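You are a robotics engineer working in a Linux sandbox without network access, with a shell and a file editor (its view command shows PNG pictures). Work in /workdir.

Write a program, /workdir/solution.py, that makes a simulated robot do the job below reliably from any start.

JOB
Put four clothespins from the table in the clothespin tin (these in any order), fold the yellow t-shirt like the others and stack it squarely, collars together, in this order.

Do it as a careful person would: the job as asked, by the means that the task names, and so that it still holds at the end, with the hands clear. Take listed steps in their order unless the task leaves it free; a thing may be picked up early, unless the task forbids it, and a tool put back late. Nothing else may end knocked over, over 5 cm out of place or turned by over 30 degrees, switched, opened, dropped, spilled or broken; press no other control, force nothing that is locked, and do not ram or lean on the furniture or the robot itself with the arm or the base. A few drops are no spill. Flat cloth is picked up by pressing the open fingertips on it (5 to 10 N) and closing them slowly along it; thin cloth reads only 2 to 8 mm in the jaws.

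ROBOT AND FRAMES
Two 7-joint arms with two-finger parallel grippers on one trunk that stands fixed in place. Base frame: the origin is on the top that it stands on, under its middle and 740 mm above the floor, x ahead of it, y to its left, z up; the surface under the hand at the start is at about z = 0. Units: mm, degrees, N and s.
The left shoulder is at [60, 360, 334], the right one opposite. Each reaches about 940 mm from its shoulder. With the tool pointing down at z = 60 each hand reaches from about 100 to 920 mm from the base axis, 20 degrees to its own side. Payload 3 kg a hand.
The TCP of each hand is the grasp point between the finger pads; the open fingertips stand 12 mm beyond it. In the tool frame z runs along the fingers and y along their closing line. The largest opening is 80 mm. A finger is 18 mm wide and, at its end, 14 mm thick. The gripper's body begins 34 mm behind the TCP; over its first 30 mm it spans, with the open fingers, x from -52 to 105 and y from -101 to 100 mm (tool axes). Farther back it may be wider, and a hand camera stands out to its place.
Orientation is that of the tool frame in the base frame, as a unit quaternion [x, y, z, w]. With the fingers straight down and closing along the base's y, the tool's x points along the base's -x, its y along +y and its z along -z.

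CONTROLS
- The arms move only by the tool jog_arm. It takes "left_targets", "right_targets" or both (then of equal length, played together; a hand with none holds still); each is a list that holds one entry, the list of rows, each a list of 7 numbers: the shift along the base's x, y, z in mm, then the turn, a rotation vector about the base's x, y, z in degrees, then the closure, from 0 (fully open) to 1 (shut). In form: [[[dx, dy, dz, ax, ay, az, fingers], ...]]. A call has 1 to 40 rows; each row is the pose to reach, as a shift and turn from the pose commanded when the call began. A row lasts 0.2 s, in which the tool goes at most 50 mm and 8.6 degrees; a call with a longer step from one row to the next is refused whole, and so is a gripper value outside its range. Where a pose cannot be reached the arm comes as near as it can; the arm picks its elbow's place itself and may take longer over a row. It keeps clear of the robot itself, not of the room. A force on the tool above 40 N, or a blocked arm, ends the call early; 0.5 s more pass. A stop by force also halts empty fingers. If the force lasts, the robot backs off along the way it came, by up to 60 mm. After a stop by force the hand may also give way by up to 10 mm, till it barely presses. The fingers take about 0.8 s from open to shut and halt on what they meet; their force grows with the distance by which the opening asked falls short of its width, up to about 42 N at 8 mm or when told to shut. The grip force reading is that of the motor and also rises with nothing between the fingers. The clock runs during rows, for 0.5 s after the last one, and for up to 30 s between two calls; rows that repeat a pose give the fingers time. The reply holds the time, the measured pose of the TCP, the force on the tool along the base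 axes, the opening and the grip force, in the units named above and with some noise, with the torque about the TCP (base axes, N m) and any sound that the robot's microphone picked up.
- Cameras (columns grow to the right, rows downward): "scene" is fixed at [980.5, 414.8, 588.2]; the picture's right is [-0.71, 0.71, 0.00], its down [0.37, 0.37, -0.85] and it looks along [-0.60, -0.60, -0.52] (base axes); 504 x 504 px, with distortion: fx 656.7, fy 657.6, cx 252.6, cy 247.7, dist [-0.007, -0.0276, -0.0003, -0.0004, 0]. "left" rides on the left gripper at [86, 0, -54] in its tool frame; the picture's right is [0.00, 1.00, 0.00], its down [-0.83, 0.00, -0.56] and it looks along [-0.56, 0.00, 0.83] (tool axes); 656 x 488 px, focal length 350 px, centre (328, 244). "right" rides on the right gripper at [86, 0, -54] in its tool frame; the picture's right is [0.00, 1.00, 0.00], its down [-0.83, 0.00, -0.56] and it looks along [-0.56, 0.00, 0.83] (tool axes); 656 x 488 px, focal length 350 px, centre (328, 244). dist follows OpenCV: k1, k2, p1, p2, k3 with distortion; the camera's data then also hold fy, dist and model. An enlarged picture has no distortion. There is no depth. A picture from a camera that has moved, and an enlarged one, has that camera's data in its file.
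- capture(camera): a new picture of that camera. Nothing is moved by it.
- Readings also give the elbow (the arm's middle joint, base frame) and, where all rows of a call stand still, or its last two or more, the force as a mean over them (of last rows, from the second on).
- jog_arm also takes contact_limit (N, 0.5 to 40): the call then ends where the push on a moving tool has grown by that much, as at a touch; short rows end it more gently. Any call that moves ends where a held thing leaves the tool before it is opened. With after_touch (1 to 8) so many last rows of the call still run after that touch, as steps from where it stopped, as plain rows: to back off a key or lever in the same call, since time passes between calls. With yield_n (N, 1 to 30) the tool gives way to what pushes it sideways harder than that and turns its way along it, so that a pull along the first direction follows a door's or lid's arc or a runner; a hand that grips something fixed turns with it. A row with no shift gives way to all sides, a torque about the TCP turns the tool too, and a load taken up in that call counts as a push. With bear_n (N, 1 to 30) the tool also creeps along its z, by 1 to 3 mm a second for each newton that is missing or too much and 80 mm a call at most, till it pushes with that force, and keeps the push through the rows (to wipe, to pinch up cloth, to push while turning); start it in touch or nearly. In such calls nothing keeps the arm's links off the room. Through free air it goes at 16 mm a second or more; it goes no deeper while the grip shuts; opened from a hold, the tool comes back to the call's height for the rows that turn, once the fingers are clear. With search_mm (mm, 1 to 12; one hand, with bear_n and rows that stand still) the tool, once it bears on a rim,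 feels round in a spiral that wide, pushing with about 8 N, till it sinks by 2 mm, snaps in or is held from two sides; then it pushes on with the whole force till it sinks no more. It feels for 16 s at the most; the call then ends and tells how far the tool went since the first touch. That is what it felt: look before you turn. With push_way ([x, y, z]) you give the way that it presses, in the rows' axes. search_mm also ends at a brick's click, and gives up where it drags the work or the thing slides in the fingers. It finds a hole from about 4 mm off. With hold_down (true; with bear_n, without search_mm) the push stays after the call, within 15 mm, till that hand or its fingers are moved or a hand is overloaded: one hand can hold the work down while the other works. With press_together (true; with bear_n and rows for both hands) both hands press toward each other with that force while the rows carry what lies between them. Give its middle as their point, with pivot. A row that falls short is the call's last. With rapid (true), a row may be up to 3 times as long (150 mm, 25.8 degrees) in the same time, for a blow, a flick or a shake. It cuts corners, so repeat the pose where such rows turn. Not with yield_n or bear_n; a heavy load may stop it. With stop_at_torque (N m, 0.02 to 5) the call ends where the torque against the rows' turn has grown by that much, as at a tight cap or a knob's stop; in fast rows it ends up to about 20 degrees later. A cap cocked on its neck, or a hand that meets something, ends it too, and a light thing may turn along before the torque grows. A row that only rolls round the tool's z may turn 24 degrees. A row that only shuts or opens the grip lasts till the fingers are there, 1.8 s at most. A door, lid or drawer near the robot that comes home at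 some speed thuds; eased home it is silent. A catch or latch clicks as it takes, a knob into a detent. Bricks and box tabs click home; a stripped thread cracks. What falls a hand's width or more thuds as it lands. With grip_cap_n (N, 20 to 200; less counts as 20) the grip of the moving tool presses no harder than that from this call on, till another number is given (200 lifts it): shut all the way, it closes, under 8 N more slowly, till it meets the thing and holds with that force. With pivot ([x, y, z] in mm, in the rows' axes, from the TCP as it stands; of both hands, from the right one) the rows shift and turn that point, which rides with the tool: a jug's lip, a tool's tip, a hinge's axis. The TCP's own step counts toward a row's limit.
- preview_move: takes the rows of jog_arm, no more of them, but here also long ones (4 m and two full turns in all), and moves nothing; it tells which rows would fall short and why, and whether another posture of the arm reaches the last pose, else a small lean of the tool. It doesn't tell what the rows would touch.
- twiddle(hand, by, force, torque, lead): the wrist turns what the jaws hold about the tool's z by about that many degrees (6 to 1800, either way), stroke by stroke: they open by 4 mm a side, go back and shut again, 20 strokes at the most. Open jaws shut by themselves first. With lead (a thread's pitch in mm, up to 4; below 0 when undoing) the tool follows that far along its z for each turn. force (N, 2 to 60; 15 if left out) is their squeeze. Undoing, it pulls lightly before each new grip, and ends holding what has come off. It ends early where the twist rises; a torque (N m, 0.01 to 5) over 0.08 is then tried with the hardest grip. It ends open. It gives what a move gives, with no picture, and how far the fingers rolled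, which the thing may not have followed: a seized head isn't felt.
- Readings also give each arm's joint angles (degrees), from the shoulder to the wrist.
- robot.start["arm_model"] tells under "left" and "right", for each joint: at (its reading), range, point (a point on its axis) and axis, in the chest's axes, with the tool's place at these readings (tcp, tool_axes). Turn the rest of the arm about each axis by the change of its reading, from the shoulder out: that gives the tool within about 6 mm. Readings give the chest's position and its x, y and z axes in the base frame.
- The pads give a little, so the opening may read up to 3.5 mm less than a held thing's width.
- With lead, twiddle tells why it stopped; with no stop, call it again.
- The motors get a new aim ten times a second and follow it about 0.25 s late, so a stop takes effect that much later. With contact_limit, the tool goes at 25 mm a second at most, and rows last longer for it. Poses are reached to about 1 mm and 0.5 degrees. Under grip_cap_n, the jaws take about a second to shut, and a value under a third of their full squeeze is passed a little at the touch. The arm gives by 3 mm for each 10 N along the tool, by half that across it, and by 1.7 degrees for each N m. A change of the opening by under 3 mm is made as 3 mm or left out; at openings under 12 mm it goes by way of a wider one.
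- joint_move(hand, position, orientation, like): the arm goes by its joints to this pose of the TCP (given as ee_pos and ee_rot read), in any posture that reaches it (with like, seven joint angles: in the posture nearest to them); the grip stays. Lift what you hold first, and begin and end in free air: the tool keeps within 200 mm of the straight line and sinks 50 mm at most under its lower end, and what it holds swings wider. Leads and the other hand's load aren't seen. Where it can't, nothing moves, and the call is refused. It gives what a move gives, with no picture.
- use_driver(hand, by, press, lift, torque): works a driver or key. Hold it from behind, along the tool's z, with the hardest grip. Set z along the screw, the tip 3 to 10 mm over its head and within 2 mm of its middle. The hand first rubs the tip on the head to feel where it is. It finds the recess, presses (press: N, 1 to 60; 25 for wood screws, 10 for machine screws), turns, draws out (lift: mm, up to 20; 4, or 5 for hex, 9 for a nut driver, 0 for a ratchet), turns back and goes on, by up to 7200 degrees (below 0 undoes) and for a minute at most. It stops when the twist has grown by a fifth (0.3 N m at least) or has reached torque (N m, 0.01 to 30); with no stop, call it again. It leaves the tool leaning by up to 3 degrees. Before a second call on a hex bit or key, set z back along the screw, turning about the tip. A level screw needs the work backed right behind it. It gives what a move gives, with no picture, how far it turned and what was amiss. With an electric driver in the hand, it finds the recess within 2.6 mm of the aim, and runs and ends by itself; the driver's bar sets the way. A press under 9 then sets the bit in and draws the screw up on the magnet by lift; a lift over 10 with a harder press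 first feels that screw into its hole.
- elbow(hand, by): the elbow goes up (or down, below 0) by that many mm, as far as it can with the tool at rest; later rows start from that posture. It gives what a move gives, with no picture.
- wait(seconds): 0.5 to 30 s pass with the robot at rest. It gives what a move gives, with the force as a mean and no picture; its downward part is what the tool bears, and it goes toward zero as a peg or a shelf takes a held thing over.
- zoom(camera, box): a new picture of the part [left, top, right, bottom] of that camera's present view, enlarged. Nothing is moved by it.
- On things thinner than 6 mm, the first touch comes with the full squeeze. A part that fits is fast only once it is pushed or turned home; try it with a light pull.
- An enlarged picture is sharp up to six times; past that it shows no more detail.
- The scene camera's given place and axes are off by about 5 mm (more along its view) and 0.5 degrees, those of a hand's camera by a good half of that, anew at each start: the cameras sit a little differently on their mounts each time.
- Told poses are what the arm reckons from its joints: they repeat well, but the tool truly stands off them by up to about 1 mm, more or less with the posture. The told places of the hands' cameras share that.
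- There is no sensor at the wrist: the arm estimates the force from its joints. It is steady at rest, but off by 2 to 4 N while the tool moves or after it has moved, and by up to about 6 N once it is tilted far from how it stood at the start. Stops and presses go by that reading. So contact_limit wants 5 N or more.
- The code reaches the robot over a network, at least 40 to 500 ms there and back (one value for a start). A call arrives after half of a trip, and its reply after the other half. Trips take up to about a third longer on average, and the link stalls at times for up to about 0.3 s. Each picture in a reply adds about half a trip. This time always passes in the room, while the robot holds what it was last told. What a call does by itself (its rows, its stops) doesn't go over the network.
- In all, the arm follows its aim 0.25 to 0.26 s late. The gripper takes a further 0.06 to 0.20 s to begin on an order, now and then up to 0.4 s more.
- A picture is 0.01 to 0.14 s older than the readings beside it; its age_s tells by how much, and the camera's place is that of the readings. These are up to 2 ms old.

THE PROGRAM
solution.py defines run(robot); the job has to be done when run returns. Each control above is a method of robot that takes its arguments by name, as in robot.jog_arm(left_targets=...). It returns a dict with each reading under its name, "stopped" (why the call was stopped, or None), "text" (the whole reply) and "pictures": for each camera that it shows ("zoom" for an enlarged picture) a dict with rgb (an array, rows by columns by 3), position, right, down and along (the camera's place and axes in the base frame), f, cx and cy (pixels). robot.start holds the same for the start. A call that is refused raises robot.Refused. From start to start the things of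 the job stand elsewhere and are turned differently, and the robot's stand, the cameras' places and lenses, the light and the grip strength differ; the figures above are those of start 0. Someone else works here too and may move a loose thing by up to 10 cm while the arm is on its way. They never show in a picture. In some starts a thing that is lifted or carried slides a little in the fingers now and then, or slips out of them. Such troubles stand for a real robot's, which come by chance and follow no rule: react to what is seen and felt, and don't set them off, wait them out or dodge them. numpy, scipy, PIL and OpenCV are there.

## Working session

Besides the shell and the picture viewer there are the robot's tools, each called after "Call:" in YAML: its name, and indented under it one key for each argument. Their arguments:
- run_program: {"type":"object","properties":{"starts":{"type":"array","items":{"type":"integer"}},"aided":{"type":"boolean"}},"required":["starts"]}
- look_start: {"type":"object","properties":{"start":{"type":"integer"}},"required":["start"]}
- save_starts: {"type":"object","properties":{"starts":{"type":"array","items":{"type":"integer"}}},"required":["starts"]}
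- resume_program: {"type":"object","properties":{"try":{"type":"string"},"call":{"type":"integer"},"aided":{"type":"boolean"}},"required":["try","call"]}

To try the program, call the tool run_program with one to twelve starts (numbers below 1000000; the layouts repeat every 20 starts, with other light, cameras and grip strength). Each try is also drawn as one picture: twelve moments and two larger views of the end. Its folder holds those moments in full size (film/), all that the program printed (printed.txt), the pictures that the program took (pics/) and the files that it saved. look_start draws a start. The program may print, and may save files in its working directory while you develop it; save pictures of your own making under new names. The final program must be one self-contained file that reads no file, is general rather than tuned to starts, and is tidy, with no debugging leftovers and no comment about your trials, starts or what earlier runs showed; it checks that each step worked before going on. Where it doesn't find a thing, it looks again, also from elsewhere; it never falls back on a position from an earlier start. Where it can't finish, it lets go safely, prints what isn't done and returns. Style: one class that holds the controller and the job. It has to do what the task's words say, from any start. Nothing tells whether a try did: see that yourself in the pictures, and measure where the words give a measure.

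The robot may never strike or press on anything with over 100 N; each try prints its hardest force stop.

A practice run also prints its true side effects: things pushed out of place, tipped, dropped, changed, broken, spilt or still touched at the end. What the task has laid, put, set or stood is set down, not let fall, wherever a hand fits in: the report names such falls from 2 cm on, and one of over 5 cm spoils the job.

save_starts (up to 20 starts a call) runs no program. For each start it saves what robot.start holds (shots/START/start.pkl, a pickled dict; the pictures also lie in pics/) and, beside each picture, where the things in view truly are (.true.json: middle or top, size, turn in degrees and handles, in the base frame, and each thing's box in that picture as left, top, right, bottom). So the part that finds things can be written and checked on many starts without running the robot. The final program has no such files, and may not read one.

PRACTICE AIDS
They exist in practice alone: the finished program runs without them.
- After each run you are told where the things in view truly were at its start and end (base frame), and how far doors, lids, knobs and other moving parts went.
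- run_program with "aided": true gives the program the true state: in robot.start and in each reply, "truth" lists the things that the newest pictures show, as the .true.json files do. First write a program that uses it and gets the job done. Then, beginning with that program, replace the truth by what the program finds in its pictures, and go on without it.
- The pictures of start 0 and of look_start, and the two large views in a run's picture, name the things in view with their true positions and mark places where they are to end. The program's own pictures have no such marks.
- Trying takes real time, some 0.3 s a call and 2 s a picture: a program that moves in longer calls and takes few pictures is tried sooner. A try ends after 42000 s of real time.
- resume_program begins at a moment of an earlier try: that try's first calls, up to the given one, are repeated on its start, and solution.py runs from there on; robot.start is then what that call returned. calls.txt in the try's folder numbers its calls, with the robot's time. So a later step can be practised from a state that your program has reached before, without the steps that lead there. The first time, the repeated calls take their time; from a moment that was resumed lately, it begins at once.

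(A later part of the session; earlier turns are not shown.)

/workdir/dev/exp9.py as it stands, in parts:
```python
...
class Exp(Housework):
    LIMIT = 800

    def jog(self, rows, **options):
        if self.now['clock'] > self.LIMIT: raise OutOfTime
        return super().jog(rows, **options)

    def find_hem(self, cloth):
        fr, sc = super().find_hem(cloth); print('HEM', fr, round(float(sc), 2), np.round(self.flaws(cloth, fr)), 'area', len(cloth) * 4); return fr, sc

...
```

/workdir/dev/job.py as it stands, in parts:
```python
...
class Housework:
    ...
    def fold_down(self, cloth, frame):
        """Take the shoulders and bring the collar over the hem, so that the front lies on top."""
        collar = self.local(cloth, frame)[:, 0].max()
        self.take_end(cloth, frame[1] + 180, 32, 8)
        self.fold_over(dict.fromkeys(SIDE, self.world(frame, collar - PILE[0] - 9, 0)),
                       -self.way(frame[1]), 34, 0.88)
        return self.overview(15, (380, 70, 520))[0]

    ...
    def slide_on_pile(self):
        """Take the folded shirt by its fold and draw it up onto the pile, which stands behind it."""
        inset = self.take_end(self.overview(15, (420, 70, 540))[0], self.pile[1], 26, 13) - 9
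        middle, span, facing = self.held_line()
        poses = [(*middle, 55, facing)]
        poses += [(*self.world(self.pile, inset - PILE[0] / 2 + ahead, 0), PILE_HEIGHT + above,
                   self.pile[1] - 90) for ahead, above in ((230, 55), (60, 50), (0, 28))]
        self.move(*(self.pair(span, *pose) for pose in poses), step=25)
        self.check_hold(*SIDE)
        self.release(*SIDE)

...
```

View /tmp/a.png

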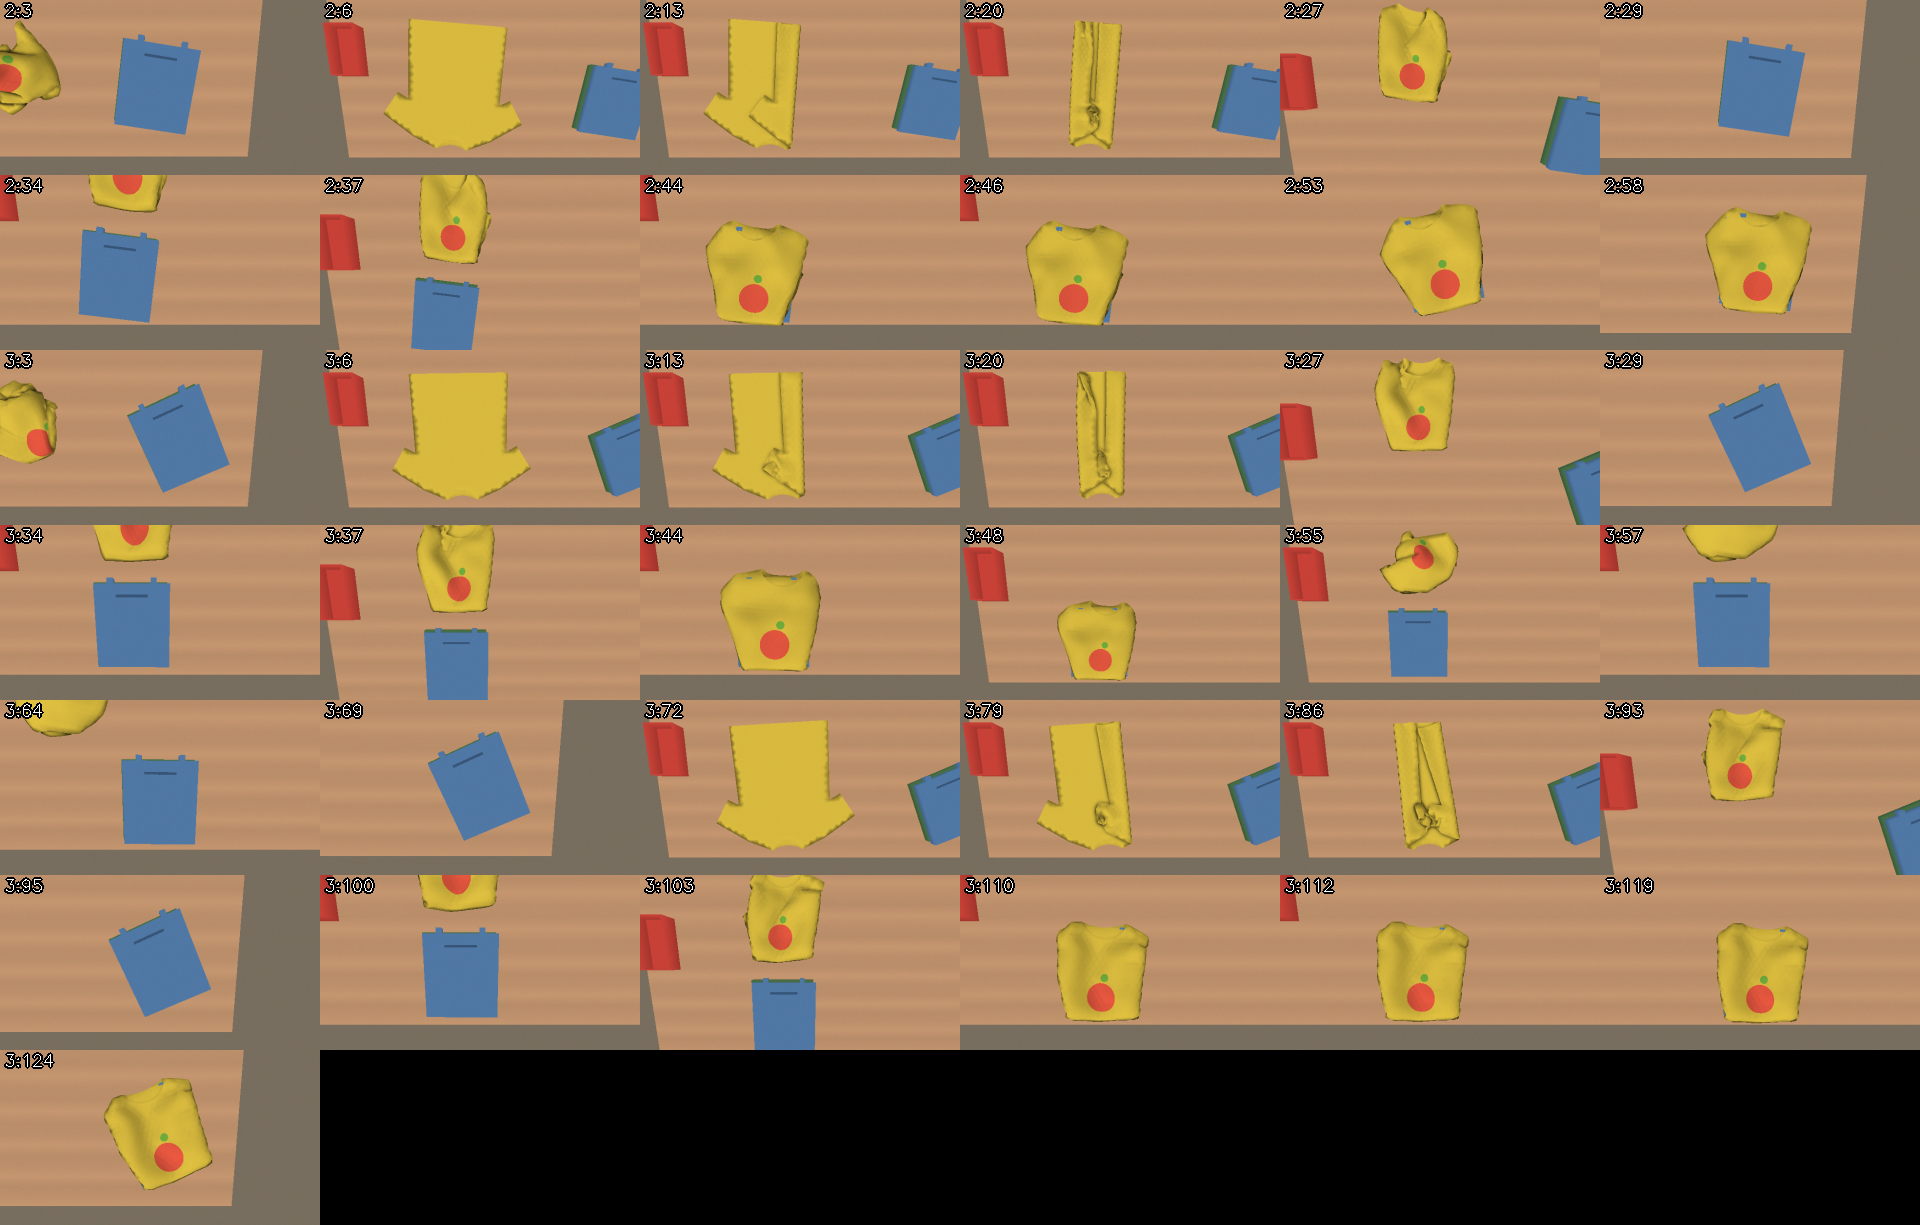

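```bash
cd /workdir; sed -i 's/self.overview(15, (380, 70, 520))/self.overview(15, (370, 70, 540))/; s/self.overview(15, (420, 70, 540))/self.overview(15, (400, 70, 540))/; s/(mask \& ink).sum() > 80/(mask \& ink).sum() > 110/' dev/job.py; sed -i 's/LIMIT = 800/LIMIT = 720/' dev/exp9.py; cat dev/job.py dev/tail.py dev/exp9.py > solution.py; python3 -c "import solution"
```

```text
(no output)
```

Call:
run_program:
  starts: [60,61,64,69,67,72]

```text
start 60: the program ran to its end; ended at 723 s after 240 calls; force stops 1, the hardest at 40 N; side effects: pin tin was pushed out of place; pin tin is still touched; apple tee is still touched; picture: runs/012_start60/film.png
truly, at the start (base frame, mm): clothespin middle [655.0, -132.0, 8.0], turned 17.0 degrees; pin tin top [392.0, -165.0, 4.0], turned 89.0 degrees; clothespin middle [638.0, -238.0, 8.0], turned -6.0 degrees; clothespin middle [636.0, -195.0, 8.0], turned 4.0 degrees; clothespin middle [468.0, -126.0, 8.0], turned 98.0 degrees; yellow t-shirt middle [491.0, 170.0, 34.0], its own corners (two of the hem, then the upper outer ends) [[499.0, 208.0, 2.0], [512.0, 151.0, 2.0], [503.0, 71.0, 1.0], [435.0, 207.0, 1.0]], the middle of its top edge [492.0, 132.0, 54.0], 18% lying open; clothespin tin middle [392.0, -165.0, 25.0], turned 89.0 degrees
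truly, at the end (base frame, mm): clothespin middle [360.0, -357.0, 12.0], turned -3.0 degrees; pin tin top [361.0, -346.0, 4.0], turned -1.0 degrees; clothespin middle [361.0, -339.0, 12.0], turned -1.0 degrees; clothespin middle [359.0, -356.0, 28.0], turned -1.0 degrees; clothespin middle [358.0, -337.0, 28.0], turned -1.0 degrees; yellow t-shirt middle [465.0, -8.0, 5.0], its own corners (two of the hem, then the upper outer ends) [[359.0, -252.0, 2.0], [637.0, -192.0, 7.0], [627.0, 168.0, 5.0], [271.0, -11.0, 1.0]], the middle of its top edge [418.0, 182.0, 2.0], 90% lying open; clothespin tin middle [361.0, -346.0, 25.0], turned -1.0 degrees
h jog_arm real17 t=682.3 22r  L[680. 225.  20.] w37.0 F[ 1. -1.  3.] j[  -5.   45.   18.  104.  -23.   35. -104.] R[484.  -2.  20.] w34.0 F[ 0. -0. -0.] j[ 26.  35.  10. 130. -27.   5.  11.]  stops so far: 1, the hardest at 40 N
#231 pinch jog_arm real131 t=690.6 6r {'bear_n': 7} L[681. 225.  14.] w4.6 F[1. 1. 8.] j[  -5.   46.   18.  104.  -24.   34. -104.] R[486.   0.  16.] w3.3 F[-1. -0.  6.] j[ 27.  35.   9. 129. -27.   5.  11.]  stops so far: 1, the hardest at 40 N
#232 hang jog_arm real52 t=693.4 11r  L[449. 149. 368.] w4.3 F[2. 1. 2.] j[ -4. -23.  29. 134.  12.  66. -71.] R[ 449. -150.  366.] w3.0 F[1. 1. 0.] j[  2. -21.  24. 134.   9.  66. -70.]  stops so far: 1, the hardest at 40 N
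#233 hang jog_arm real38 t=695.0 1r {'contact_limit': 5} L[450. 174. 371.] w4.3 F[ 1. -0.  0.] j[ -4. -24.  27. 135.  12.  68. -74.] R[ 451. -173.  370.] w3.0 F[-0.  1.  1.] j[  2. -23.  22. 136.   9.  66. -72.]  stops so far: 1, the hardest at 40 N
#234 lay jog_arm real111 t=700.5 20r  L[620. 174.  22.] w4.3 F[ 1. -1.  4.] j[ -6.  41.  24. 115. -31.  31. -51.] R[ 620. -175.   21.] w3.3 F[-1.  1.  3.] j[ -1.  40.  18. 115. -24.  29. -56.]  stops so far: 1, the hardest at 40 N
#235 release jog_arm real80 t=706.7 4r  L[620. 175. 107.] w34.3 F[0. 1. 4.] j[-12.  30.  30. 118. -24.  38. -56.] R[ 619. -174.  107.] w34.3 F[1. 0. 0.] j[ -5.  28.  23. 118. -19.  36. -59.]  stops so far: 1, the hardest at 40 N
#236 withdraw jog_arm real7 t=709.1 7r  L[480. 380. 270.] w34.3 F[2. 0. 2.] j[-29. -19.  26. 147.  10.  51. -71.] R[ 480. -381.  270.] w34.3 F[ 1.  1. -1.] j[-20. -18.  17. 147.   7.  50. -68.]  stops so far: 1, the hardest at 40 N
#237 withdraw joint_move real4 t=710.8 {'hand': 'left', 'position': [480.3, 379.8, 270.0], 'orientation': [0.5, 0.866, 0.003, -0.001], 'like': [0, -17, 0, 143, 0, 52, -60]} L[480. 380. 270.] w34.3 F[-0. -1.  4.] j[ -1. -17.  -1. 147.  -1.  50. -62.]  stops so far: 1, the hardest at 40 N
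#238 overview jog_arm real6 t=713.2 9r  L[537.  70. 506.] w34.3 F[ 0. -2.  3.] j[ 12.  18.  19.  68.   7. 116.  34.]  stops so far: 1, the hardest at 40 N
#239 overview capture real2 
SHIRT up True rect [447. -21.] 181 [394. 458.] 0.74
HEM (array([ 511., -223.]), np.float64(103.0)) 1.08 [-1. 10.  7.] area 133040
#240 pinch jog_arm real39 t=722.6 29r  L[ 624. -174.   20.] w34.3 F[ 1. -0.  3.] j[  28.   71.   29.   59.  -38.   56. -108.] R[ 372. -231.   20.] w36.3 F[-0. -0.  1.] j[-73. -45. 122. 156. 114.  30. -66.]  stops so far: 1, the hardest at 40 N
OUT OF TIME

start 61: the program ran to its end; ended at 411 s after 163 calls; force stops 1, the hardest at 40 N; side effects: none; picture: runs/012_start61/film.png
truly, at the start (base frame, mm): clothespin middle [606.0, -206.0, 8.0], turned -1.0 degrees; clothespin middle [637.0, -244.0, 8.0], turned 4.0 degrees; clothespin middle [605.0, -65.0, 8.0], turned -11.0 degrees; clothespin middle [506.0, -245.0, 8.0], turned 66.0 degrees; yellow t-shirt middle [501.0, 173.0, 34.0], its own corners (two of the hem, then the upper outer ends) [[433.0, 173.0, 2.0], [489.0, 173.0, 1.0], [530.0, 79.0, 1.0], [442.0, 255.0, 5.0]], the middle of its top edge [592.0, 168.0, 2.0], 21% lying open; clothespin tin middle [383.0, -157.0, 25.0], turned 93.0 degrees
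truly, at the end (base frame, mm): pin tin top [388.0, -158.0, 4.0], turned 92.0 degrees; clothespin middle [379.0, -160.0, 12.0], turned 92.0 degrees; clothespin middle [397.0, -157.0, 28.0], turned 91.0 degrees; clothespin middle [378.0, -156.0, 28.0], turned 92.0 degrees; yellow t-shirt middle [375.0, -9.0, 14.0], its own corners (two of the hem, then the upper outer ends) [[265.0, 46.0, 17.0], [262.0, -41.0, 19.0], [301.0, -45.0, 9.0], [467.0, -57.0, 21.0]], the middle of its top edge [360.0, -83.0, 3.0], 29% lying open; folded blue t-shirt middle [501.0, 529.0, 31.0], turned 114.0 degrees; folded green t-shirt middle [492.0, 526.0, 10.0], turned 114.0 degrees; clothespin tin middle [388.0, -158.0, 25.0], turned 92.0 degrees
  2.  1.] j[ -1. -17.  -2. 147.  -1.  50. -62.] R[648.  96. 131.] w77.9 F[-3.  5. -1.] j[ 48.  49. -14.  76.  12.  56. 108.]  stops so far: 1, the hardest at 40 N
#147 withdraw jog_arm real18 t=374.5 17r  R[ 479. -380.  270.] w77.9 F[0. 4. 0.] j[ 22. -19. -25. 147. -10.  50. -55.]  stops so far: 1, the hardest at 40 N
#148 look_at_pile jog_arm real10 t=377.2 8r  L[606.  71. 396.] w33.8 F[-0. -0.  1.] j[ 15.  28.  14.  68.   5. 105.  28.]  stops so far: 1, the hardest at 40 N
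#149 look_at_pile capture real2 
PILE [642. 203.] 192
#150 push_pile jog_arm real13 t=381.1 13r  L[672.  59.  80.] w79.8 F[-1.  0.  0.] j[ 23.  57.  14.  68. -33.  81. -32.]  stops so far: 1, the hardest at 40 N
#151 push_pile jog_arm real29 t=386.5 23r  L[542. 429.  19.] w79.8 F[0. 0. 2.] j[ -5.  32.   3. 126. -42.  45. -29.]  stops so far: 1, the hardest at 40 N
#152 push_pile jog_arm real8 t=388.5 5r  L[556. 402. 190.] w79.8 F[-2.  1.  1.] j[ -4.  12.   8. 125. -30.  64. -40.]  stops so far: 1, the hardest at 40 N
#153 look_at_pile jog_arm real7 t=391.0 8r  L[550. 522. 396.] w79.8 F[1. 2. 1.] j[-14.   8.  -2.  97.  -6.  98. -16.]  stops so far: 1, the hardest at 40 N
#154 look_at_pile capture real2 
PILE [501. 528.] 206
#155 hover_at_tin jog_arm real12 t=394.1 9r  R[ 358. -385.  125.] w24.4 F[1. 3. 2.] j[ 12. -16. -22. 174. -17.  22.   7.]  stops so far: 1, the hardest at 40 N
#156 hover_at_tin capture real2 
#157 hover_at_tin jog_arm real5 t=396.2 2r  R[ 366. -389.   77.] w24.4 F[-1.  4.  0.] j[ 20.  -1. -26. 172.  -0.   9.  -6.]  stops so far: 1, the hardest at 40 N
#158 slide_tin jog_arm real6 t=398.1 1r {'contact_limit': 12} R[ 365. -388.   50.] w24.4 F[-1.  4.  3.] j[ 14.   8. -11. 170.  26.   3. -24.]  stops so far: 1, the hardest at 40 N
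#159 slide_tin jog_arm real8 t=399.6 1r  R[ 365. -388.   50.] w2.7 F[-1.  4.  3.] j[ 14.   8. -11. 170.  26.   3. -24.]  stops so far: 1, the hardest at 40 N
#160 slide_tin jog_arm real71 t=403.8 16r  R[ 428. -153.   50.] w21.6 F[-1.  2.  1.] j[ 25.  17.   3. 150.  -5.  13. -59.]  stops so far: 1, the hardest at 40 N
#161 slide_tin jog_arm real11 t=407.4 14r  R[ 487. -124.  276.] w21.6 F[-1.  4. -1.] j[ 22.   6.   4. 118.  10.  78.  22.]  stops so far: 1, the hardest at 40 N
#162 slide_tin capture real3 
#163 withdraw jog_arm real9 t=410.8 8r  L[480. 380. 269.] w79.8 F[-2.  1. -0.] j[ -4. -17.   1. 148.   0.  50. -63.] R[ 479. -380.  270.] w21.6 F[0. 4. 1.] j[ 10. -18. -13. 147.  -5.  50. -59.]  stops so far: 1, the hardest at 40 N
END 410.8

start 64: the program ran to its end; ended at 679 s after 259 calls; force stops 1, the hardest at 40 N; side effects: none; picture: runs/012_start64/film.png
truly, at the start (base frame, mm): clothespin middle [620.0, -245.0, 8.0], turned 26.0 degrees; pin tin top [390.0, -227.0, 4.0], turned 85.0 degrees; clothespin middle [661.0, -169.0, 8.0], turned -2.0 degrees; clothespin middle [480.0, -146.0, 8.0], turned 99.0 degrees; clothespin middle [574.0, -99.0, 8.0], turned -24.0 degrees; yellow t-shirt middle [489.0, 167.0, 34.0], its own corners (two of the hem, then the upper outer ends) [[558.0, 167.0, 2.0], [501.0, 167.0, 1.0], [460.0, 260.0, 1.0], [548.0, 85.0, 5.0]], the middle of its top edge [398.0, 172.0, 2.0], 21% lying open; clothespin tin middle [390.0, -227.0, 25.0], turned 85.0 degrees
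truly, at the end (base frame, mm): clothespin middle [406.0, -230.0, 12.0], turned 86.0 degrees; pin tin top [397.0, -229.0, 4.0], turned 87.0 degrees; clothespin middle [387.0, -229.0, 12.0], turned 87.0 degrees; clothespin middle [407.0, -232.0, 28.0], turned 87.0 degrees; clothespin middle [389.0, -229.0, 28.0], turned 86.0 degrees; yellow t-shirt middle [343.0, 5.0, 25.0], its own corners (two of the hem, then the upper outer ends) [[357.0, -120.0, 8.0], [407.0, 88.0, 7.0], [292.0, 7.0, 9.0], [279.0, -68.0, 1.0]], the middle of its top edge [283.0, 48.0, 8.0], 22% lying open; clothespin tin middle [397.0, -229.0, 25.0], turned 87.0 degrees; folded blue t-shirt middle [549.0, 574.0, 31.0], turned 67.0 degrees; folded green t-shirt middle [541.0, 576.0, 10.0], turned 66.0 degrees
 the hardest at 40 N
#243 look_at_pile jog_arm real6 t=643.7 8r  L[606. 241. 396.] w80.0 F[ 1.  2. -1.] j[  4.  16.   7.  85.   3. 102.  12.]  stops so far: 1, the hardest at 40 N
#244 look_at_pile capture real2 
PILE [544. 541.] 168
#245 push_pile jog_arm real10 t=648.1 16r  L[514. 398.  80.] w80.0 F[0. 0. 1.] j[ -2.  16.   1. 142. -65.  33. -44.]  stops so far: 1, the hardest at 40 N
#246 push_pile jog_arm real7 t=650.2 7r  L[517. 474.  18.] w80.0 F[ 1. -0.  1.] j[ -5.  27.  -8. 136. -91.  22. -35.]  stops so far: 1, the hardest at 40 N
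#247 push_pile jog_arm real6 t=652.8 5r  L[508. 446. 189.] w80.0 F[0. 1. 0.] j[ -4.  -4.  -3. 150. -57.  32. -69.]  stops so far: 1, the hardest at 40 N
#248 look_at_pile jog_arm real11 t=656.4 14r  L[606. 573. 396.] w80.0 F[-0.  2. -1.] j[-11.  21. -10.  78.  -5. 103. -20.]  stops so far: 1, the hardest at 40 N
#249 look_at_pile capture real2 
PILE [552. 574.] 158
#250 hover_at_tin jog_arm real8 t=659.7 9r  R[ 356. -390.  124.] w23.9 F[ 1. -2.  1.] j[-30. -17.  32. 174.  25.  22. -22.]  stops so far: 1, the hardest at 40 N
#251 hover_at_tin capture real2 
#252 hover_at_tin jog_arm real5 t=661.8 2r  R[ 366. -393.   76.] w23.9 F[ 0. -3.  0.] j[-44.  -0.  38. 172.  -1.   9.  -5.]  stops so far: 1, the hardest at 40 N
#253 slide_tin jog_arm real7 t=663.7 1r {'contact_limit': 12} R[ 366. -392.   50.] w23.9 F[-0. -2.  1.] j[-34.   8.  18. 169. -35.   4.  18.]  stops so far: 1, the hardest at 40 N
#254 slide_tin jog_arm real7 t=665.0 1r  R[ 366. -392.   50.] w2.5 F[-0. -2.  1.] j[-34.   8.  18. 169. -35.   4.  18.]  stops so far: 1, the hardest at 40 N
#255 slide_tin jog_arm real27 t=669.2 15r  R[ 438. -230.   50.] w21.6 F[-0. -4.  1.] j[-28.  20.  38. 151. -46.  17. -34.]  stops so far: 1, the hardest at 40 N
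#256 slide_tin jog_arm real11 t=672.8 14r  R[ 486. -198.  275.] w21.6 F[-1. -1.  2.] j[-80. -15.  94. 122.  20.  82.   4.]  stops so far: 1, the hardest at 40 N
#257 slide_tin capture real3 
#258 withdraw jog_arm real11 t=676.2 9r  L[480. 380. 270.] w80.0 F[-1.  1.  1.] j[ -1. -17.  -2. 147.  -1.  50. -62.] R[ 480. -380.  270.] w21.6 F[-0. -3.  1.] j[-48. -24.  45. 146.  21.  53. -79.]  stops so far: 1, the hardest at 40 N
#259 withdraw joint_move real7 t=678.5 {'hand': 'right', 'position': [479.9, -380.4, 269.7], 'orientation': [-0.504, 0.864, 0.0, -0.001], 'like': [0, -17, 0, 143, 0, 52, -60]} R[ 480. -381.  270.] w21.6 F[-1. -3.  2.] j[ -1. -17.  -2. 147.  -1.  50. -63.]  stops so far: 1, the hardest at 40 N
END 678.5

start 69: the program ran to its end; ended at 446 s after 178 calls; force stops 3, the hardest at 40 N; side effects: none; picture: runs/012_start69/film.png
truly, at the start (base frame, mm): clothespin middle [662.0, -247.0, 8.0], turned 8.0 degrees; pin tin top [389.0, -211.0, 4.0], turned 69.0 degrees; clothespin middle [574.0, -68.0, 8.0], turned -10.0 degrees; clothespin middle [534.0, -166.0, 8.0], turned 99.0 degrees; clothespin middle [649.0, -167.0, 8.0], turned 14.0 degrees; yellow t-shirt middle [499.0, 170.0, 34.0], its own corners (two of the hem, then the upper outer ends) [[491.0, 132.0, 2.0], [478.0, 189.0, 2.0], [487.0, 269.0, 1.0], [555.0, 133.0, 1.0]], the middle of its top edge [498.0, 208.0, 54.0], 18% lying open; clothespin tin middle [389.0, -211.0, 25.0], turned 69.0 degrees; folded blue t-shirt middle [499.0, 510.0, 31.0], turned 60.0 degrees; folded green t-shirt middle [490.0, 507.0, 10.0], turned 57.0 degrees
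truly, at the end (base frame, mm): clothespin middle [398.0, -216.0, 12.0], turned 71.0 degrees; pin tin top [389.0, -212.0, 4.0], turned 70.0 degrees; clothespin middle [374.0, -205.0, 12.0], turned 66.0 degrees; clothespin middle [398.0, -218.0, 28.0], turned 69.0 degrees; clothespin middle [379.0, -208.0, 28.0], turned 70.0 degrees; yellow t-shirt middle [376.0, -12.0, 13.0], its own corners (two of the hem, then the upper outer ends) [[280.0, -42.0, 13.0], [287.0, 22.0, 15.0], [349.0, -18.0, 5.0], [395.0, -111.0, 4.0]], the middle of its top edge [268.0, 2.0, 5.0], 28% lying open; folded blue t-shirt middle [493.0, 503.0, 31.0], turned 63.0 degrees; folded green t-shirt middle [488.0, 504.0, 10.0], turned 63.0 degrees; clothespin tin middle [389.0, -212.0, 25.0], turned 70.0 degrees
its limit at 40 N (the readings are from after the stop); the commanded pose is now the measured one
Not done: putting the pile back (a move fell short: stopped in row 9 (left hand): the force on the tool passed its limit at 40 N (the readings are from after the stop); the commanded pose is now the measured one).
#166 let_go jog_arm real7 t=420.6 4r  L[452. 408. 130.] w80.0 F[-1. -0.  0.] j[ -38.   -2.   31.  157.    3.   24. -124.] R[ 480. -380.  269.] w33.8 F[0. 1. 2.] j[ -1. -17.  -2. 147.  -1.  50. -62.]  stops so far: 3, the hardest at 40 N
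#167 withdraw jog_arm real6 t=422.7 7r  L[480. 380. 270.] w80.0 F[-1.  0.  0.] j[-42. -22.  39. 147.  17.  52. -76.]  stops so far: 3, the hardest at 40 N
#168 withdraw joint_move real6 t=424.9 {'hand': 'left', 'position': [480.3, 380.1, 270.3], 'orientation': [0.498, 0.867, 0.001, 0.0], 'like': [0, -17, 0, 143, 0, 52, -60]} L[481. 380. 271.] w80.0 F[-2. -1.  2.] j[ -1. -17.  -2. 147.  -1.  50. -62.]  stops so far: 3, the hardest at 40 N
#169 hover_at_tin jog_arm real9 t=427.9 9r  R[ 356. -387.  124.] w23.8 F[2. 0. 3.] j[-31. -17.  34. 174.  27.  23. -23.]  stops so far: 3, the hardest at 40 N
#170 hover_at_tin capture real2 
#171 hover_at_tin jog_arm real5 t=430.0 2r  R[ 366. -389.   77.] w23.8 F[-1. -1.  1.] j[-45.  -1.  41. 172.   1.   9.  -5.]  stops so far: 3, the hardest at 40 N
#172 slide_tin jog_arm real5 t=431.8 1r {'contact_limit': 12} R[ 365. -388.   50.] w23.8 F[-1. -0. -0.] j[-34.   9.  18. 168. -38.   4.  22.]  stops so far: 3, the hardest at 40 N
#173 slide_tin jog_arm real6 t=433.2 1r  R[ 365. -388.   50.] w2.8 F[-1. -1. -0.] j[-34.   9.  18. 168. -38.   4.  22.]  stops so far: 3, the hardest at 40 N
#174 slide_tin jog_arm real24 t=436.8 13r  R[ 426. -229.   50.] w21.8 F[ 0. -3.  0.] j[-29.  20.  39. 153. -48.  16. -16.]  stops so far: 3, the hardest at 40 N
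#175 slide_tin jog_arm real10 t=440.2 12r  R[ 486. -183.  276.] w21.8 F[-0. -0.  2.] j[-81. -15.  96. 121.  21.  82.   5.]  stops so far: 3, the hardest at 40 N
#176 slide_tin capture real2 
#177 withdraw jog_arm real10 t=443.4 8r  R[ 480. -381.  270.] w21.8 F[-1.  2.  2.] j[-49. -24.  45. 146.  21.  53. -80.]  stops so far: 3, the hardest at 40 N
#178 withdraw joint_move real9 t=445.7 {'hand': 'right', 'position': [480.0, -381.1, 270.1], 'orientation': [-0.504, 0.864, 0.0, 0.001], 'like': [0, -17, 0, 143, 0, 52, -60]} R[ 480. -381.  270.] w21.8 F[ 0. -2.  1.] j[ -1. -17.  -2. 147.  -1.  50. -63.]  stops so far: 3, the hardest at 40 N
END 445.7

start 67: the program ran to its end; ended at 492 s after 207 calls; force stops 1, the hardest at 47 N; side effects: tee pile was pushed out of place; picture: runs/012_start67/film.png
truly, at the start (base frame, mm): clothespin middle [574.0, -52.0, 8.0], turned -33.0 degrees; pin tin top [435.0, -190.0, 4.0], turned 80.0 degrees; clothespin middle [649.0, -157.0, 8.0], turned -2.0 degrees; clothespin middle [626.0, -212.0, 8.0], turned -3.0 degrees; clothespin middle [539.0, -201.0, 8.0], turned 100.0 degrees; yellow t-shirt middle [491.0, 170.0, 34.0], its own corners (two of the hem, then the upper outer ends) [[499.0, 208.0, 2.0], [512.0, 151.0, 2.0], [503.0, 71.0, 1.0], [435.0, 207.0, 1.0]], the middle of its top edge [492.0, 132.0, 54.0], 18% lying open; clothespin tin middle [435.0, -190.0, 25.0], turned 80.0 degrees
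truly, at the end (base frame, mm): clothespin middle [444.0, -190.0, 12.0], turned 79.0 degrees; pin tin top [431.0, -189.0, 4.0], turned 82.0 degrees; clothespin middle [422.0, -186.0, 12.0], turned 83.0 degrees; clothespin middle [443.0, -188.0, 28.0], turned 80.0 degrees; clothespin middle [421.0, -189.0, 28.0], turned 80.0 degrees; yellow t-shirt middle [334.0, 43.0, 28.0], its own corners (two of the hem, then the upper outer ends) [[315.0, 27.0, 8.0], [289.0, 50.0, 2.0], [364.0, 84.0, 1.0], [350.0, 32.0, 21.0]], the middle of its top edge [304.0, 17.0, 3.0], 16% lying open; clothespin tin middle [431.0, -189.0, 25.0], turned 82.0 degrees
t 47 N
#191 look_at_pile capture real1 
#192 look_at_pile jog_arm real5 t=467.4 3r  L[581.  -7. 472.] w33.9 F[-0.  0. -1.] j[ 24.  46.  19.  28.   2. 127.  40.]  left hand out of reach, approached as far as the arm can: row 3 (row 3: the arm is stretched; short by 19.0 mm and 0.0 degrees) | stops so far: 1, the hardest at 47 N
#193 look_at_pile capture real1 
#194 look_at_pile jog_arm real6 t=469.9 4r  L[577. 160. 485.] w33.9 F[ 0. -1.  0.] j[  4.  18.  18.  71.   4. 115.  23.]  stops so far: 1, the hardest at 47 N
#195 look_at_pile capture real1 
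Not done: putting the pile back (the pile is not in view).
#196 let_go jog_arm real4 t=471.3 3r  L[576. 160. 485.] w33.9 F[1. 1. 1.] j[ 3. -1. 18. 98.  0. 84. 21.] R[ 480. -380.  270.] w33.9 F[-0. -2. -1.] j[ -1. -18.  -2. 147.  -1.  50. -62.]  stops so far: 1, the hardest at 47 N
#197 withdraw jog_arm real6 t=473.5 8r  L[480. 380. 270.] w33.9 F[-0.  1. -1.] j[ -1. -17.  -2. 147.  -0.  50. -63.]  stops so far: 1, the hardest at 47 N
#198 hover_at_tin jog_arm real8 t=476.3 9r  R[ 354. -382.  125.] w23.8 F[ 1. -2.  2.] j[-32. -18.  36. 174.  28.  24. -23.]  stops so far: 1, the hardest at 47 N
#199 hover_at_tin capture real1 
#200 hover_at_tin jog_arm real4 t=477.9 2r  R[ 366. -386.   77.] w23.8 F[-1. -2.  1.] j[-48.  -1.  44. 172.   0.  10.  -5.]  stops so far: 1, the hardest at 47 N
#201 slide_tin jog_arm real5 t=479.5 1r {'contact_limit': 12} R[ 365. -387.   50.] w23.8 F[-2. -3.  1.] j[-37.   9.  20. 168. -40.   4.  22.]  stops so far: 1, the hardest at 47 N
#202 slide_tin jog_arm real5 t=480.5 1r  R[ 365. -387.   50.] w2.9 F[-2. -4.  1.] j[-37.   9.  20. 168. -40.   4.  22.]  stops so far: 1, the hardest at 47 N
#203 slide_tin jog_arm real19 t=484.1 14r  R[ 472. -192.   50.] w21.8 F[-3. -4. -0.] j[-29.  28.  42. 143. -50.  24. -24.]  stops so far: 1, the hardest at 47 N
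#204 slide_tin jog_arm real9 t=487.2 13r  R[ 518. -155.  276.] w21.8 F[-1. -5. -1.] j[-34.  16.  58. 114.  -3.  80.  28.]  stops so far: 1, the hardest at 47 N
#205 slide_tin capture real1 
#206 withdraw jog_arm real7 t=490.0 8r  R[ 480. -380.  270.] w21.8 F[-0.  0.  0.] j[-41. -22.  38. 147.  17.  52. -76.]  stops so far: 1, the hardest at 47 N
#207 withdraw joint_move real5 t=491.9 {'hand': 'right', 'position': [480.4, -380.4, 270.3], 'orientation': [-0.501, 0.865, 0.001, 0.002], 'like': [0, -17, 0, 143, 0, 52, -60]} R[ 480. -380.  271.] w21.8 F[-0. -1.  2.] j[ -0. -17.  -2. 147.  -1.  50. -63.]  stops so far: 1, the hardest at 47 N
END 491.9

start 72: the program ran to its end; ended at 723 s after 224 calls; force stops 0; side effects: pin tin was pushed out of place; apple tee is still touched; picture: runs/012_start72/film.png
truly, at the start (base frame, mm): clothespin middle [528.0, -227.0, 8.0], turned 96.0 degrees; pin tin top [445.0, -176.0, 4.0], turned 83.0 degrees; clothespin middle [624.0, -157.0, 8.0], turned -6.0 degrees; clothespin middle [658.0, -211.0, 8.0], turned 2.0 degrees; clothespin middle [610.0, -75.0, 8.0], turned 15.0 degrees; yellow t-shirt middle [501.0, 173.0, 34.0], its own corners (two of the hem, then the upper outer ends) [[432.0, 173.0, 2.0], [489.0, 173.0, 1.0], [530.0, 79.0, 1.0], [442.0, 255.0, 5.0]], the middle of its top edge [592.0, 168.0, 2.0], 21% lying open; clothespin tin middle [445.0, -176.0, 25.0], turned 83.0 degrees; folded blue t-shirt middle [548.0, 510.0, 31.0], turned 99.0 degrees; folded green t-shirt middle [537.0, 499.0, 10.0], turned 97.0 degrees
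truly, at the end (base frame, mm): clothespin middle [366.0, -354.0, 12.0], turned 1.0 degrees; pin tin top [365.0, -344.0, 4.0], turned 0.0 degrees; clothespin middle [366.0, -336.0, 12.0], turned 0.0 degrees; clothespin middle [365.0, -355.0, 28.0], turned 2.0 degrees; clothespin middle [366.0, -337.0, 28.0], turned 1.0 degrees; yellow t-shirt middle [461.0, 10.0, 212.0], its own corners (two of the hem, then the upper outer ends) [[449.0, -159.0, 415.0], [439.0, 152.0, 421.0], [452.0, 187.0, 73.0], [455.0, -167.0, 82.0]], the middle of its top edge [478.0, 18.0, 20.0], 16% lying open
27.   2. 149. -22.  -8.   3.]  
#214 hang jog_arm real54 t=686.5 10r  L[449. 211. 365.] w4.3 F[ 3. -3. -1.] j[-104.   38.  132.  137.  -28.   72.  -46.] R[ 450. -209.  368.] w4.0 F[ 1.  1. -1.] j[ -5. -27.  24. 138.  11.  67. -79.]  
#215 hang jog_arm real80 t=688.5 1r {'contact_limit': 5} L[449. 229. 369.] w4.3 F[ 1. -5. -3.] j[-105.   40.  133.  138.  -30.   74.  -46.] R[ 450. -230.  370.] w4.0 F[0. 2. 1.] j[ -6. -28.  22. 139.  11.  67. -81.] stopped in row 1 (right hand): the force on the tool changed by as much as was asked; the commanded pose now lies on the row's line, as far along as the tool got stopped in row 1 (right hand): the force on the tool changed by as much as was asked; the commanded pose now lies on the row's line, as far along as the tool got
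#216 lay jog_arm real112 t=693.4 20r  L[620. 222.  22.] w4.3 F[ 0. -2.  1.] j[-42.  60.  57. 114. -70.  51. -35.] R[ 620. -222.   22.] w4.0 F[0. 3. 1.] j[ -8.  38.  21. 118. -28.  29. -58.]  
#217 release jog_arm real35 t=695.4 4r  L[620. 222. 106.] w34.3 F[ 2. -0. -1.] j[-48.  53.  66. 117. -62.  55. -38.] R[ 619. -223.  106.] w33.7 F[1. 1. 1.] j[-13.  28.  27. 121. -21.  35. -62.]  
#218 withdraw jog_arm real10 t=697.4 6r  L[481. 379. 270.] w34.3 F[ 1. -0. -2.] j[-111.   46.  113.  144.  -46.   66.  -28.] R[ 481. -380.  270.] w33.7 F[1. 2. 0.] j[-27. -19.  24. 147.  10.  51. -70.]  
#219 withdraw joint_move real11 t=702.1 {'hand': 'left', 'position': [480.8, 379.4, 269.6], 'orientation': [0.502, 0.865, 0.001, 0.002], 'like': [0, -17, 0, 143, 0, 52, -60]} L[482. 380. 270.] w34.3 F[ 3. -1. -2.] j[ -1. -17.  -2. 147.  -1.  50. -62.]  
#220 overview jog_arm real7 t=704.9 9r  L[536.  70. 506.] w34.3 F[-0. -2. -0.] j[ 13.  18.  18.  68.   7. 115.  33.]  
#221 overview capture real2 
SHIRT up False rect [480.  -3.] 177 [328. 487.] 0.7
HEM (array([317.,  -2.]), np.float64(-2.0)) 1.05 [92.  7. 20.] area 111196
#222 pinch jog_arm real36 t=711.8 18r  L[343. 137.  19.] w34.3 F[ 0. -3. -0.] j[ 26.  19.   5. 158. -30.   3. -32.] R[ 328. -141.   20.] w34.6 F[0. 4. 2.] j[ 14.  20.  13. 158. -55.   5.  -6.]  
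#223 pinch jog_arm real140 t=720.0 6r {'bear_n': 7} L[343. 137.  14.] w4.0 F[-1.  1. 17.] j[ 28.  20.   3. 158. -31.   2. -31.] R[ 328. -140.   15.] w4.0 F[1. 1. 8.] j[ 16.  21.  10. 157. -58.   4.  -4.]  
#224 hang jog_arm real98 t=723.1 10r  L[449. 139. 429.] w4.0 F[ 1. -3. -3.] j[  6. -22.  20. 126.   7.  75. -67.] R[ 450. -139.  429.] w4.0 F[0. 2. 1.] j[ -8. -24.  32. 125.  13.  76. -72.]  
OUT OF TIME
```

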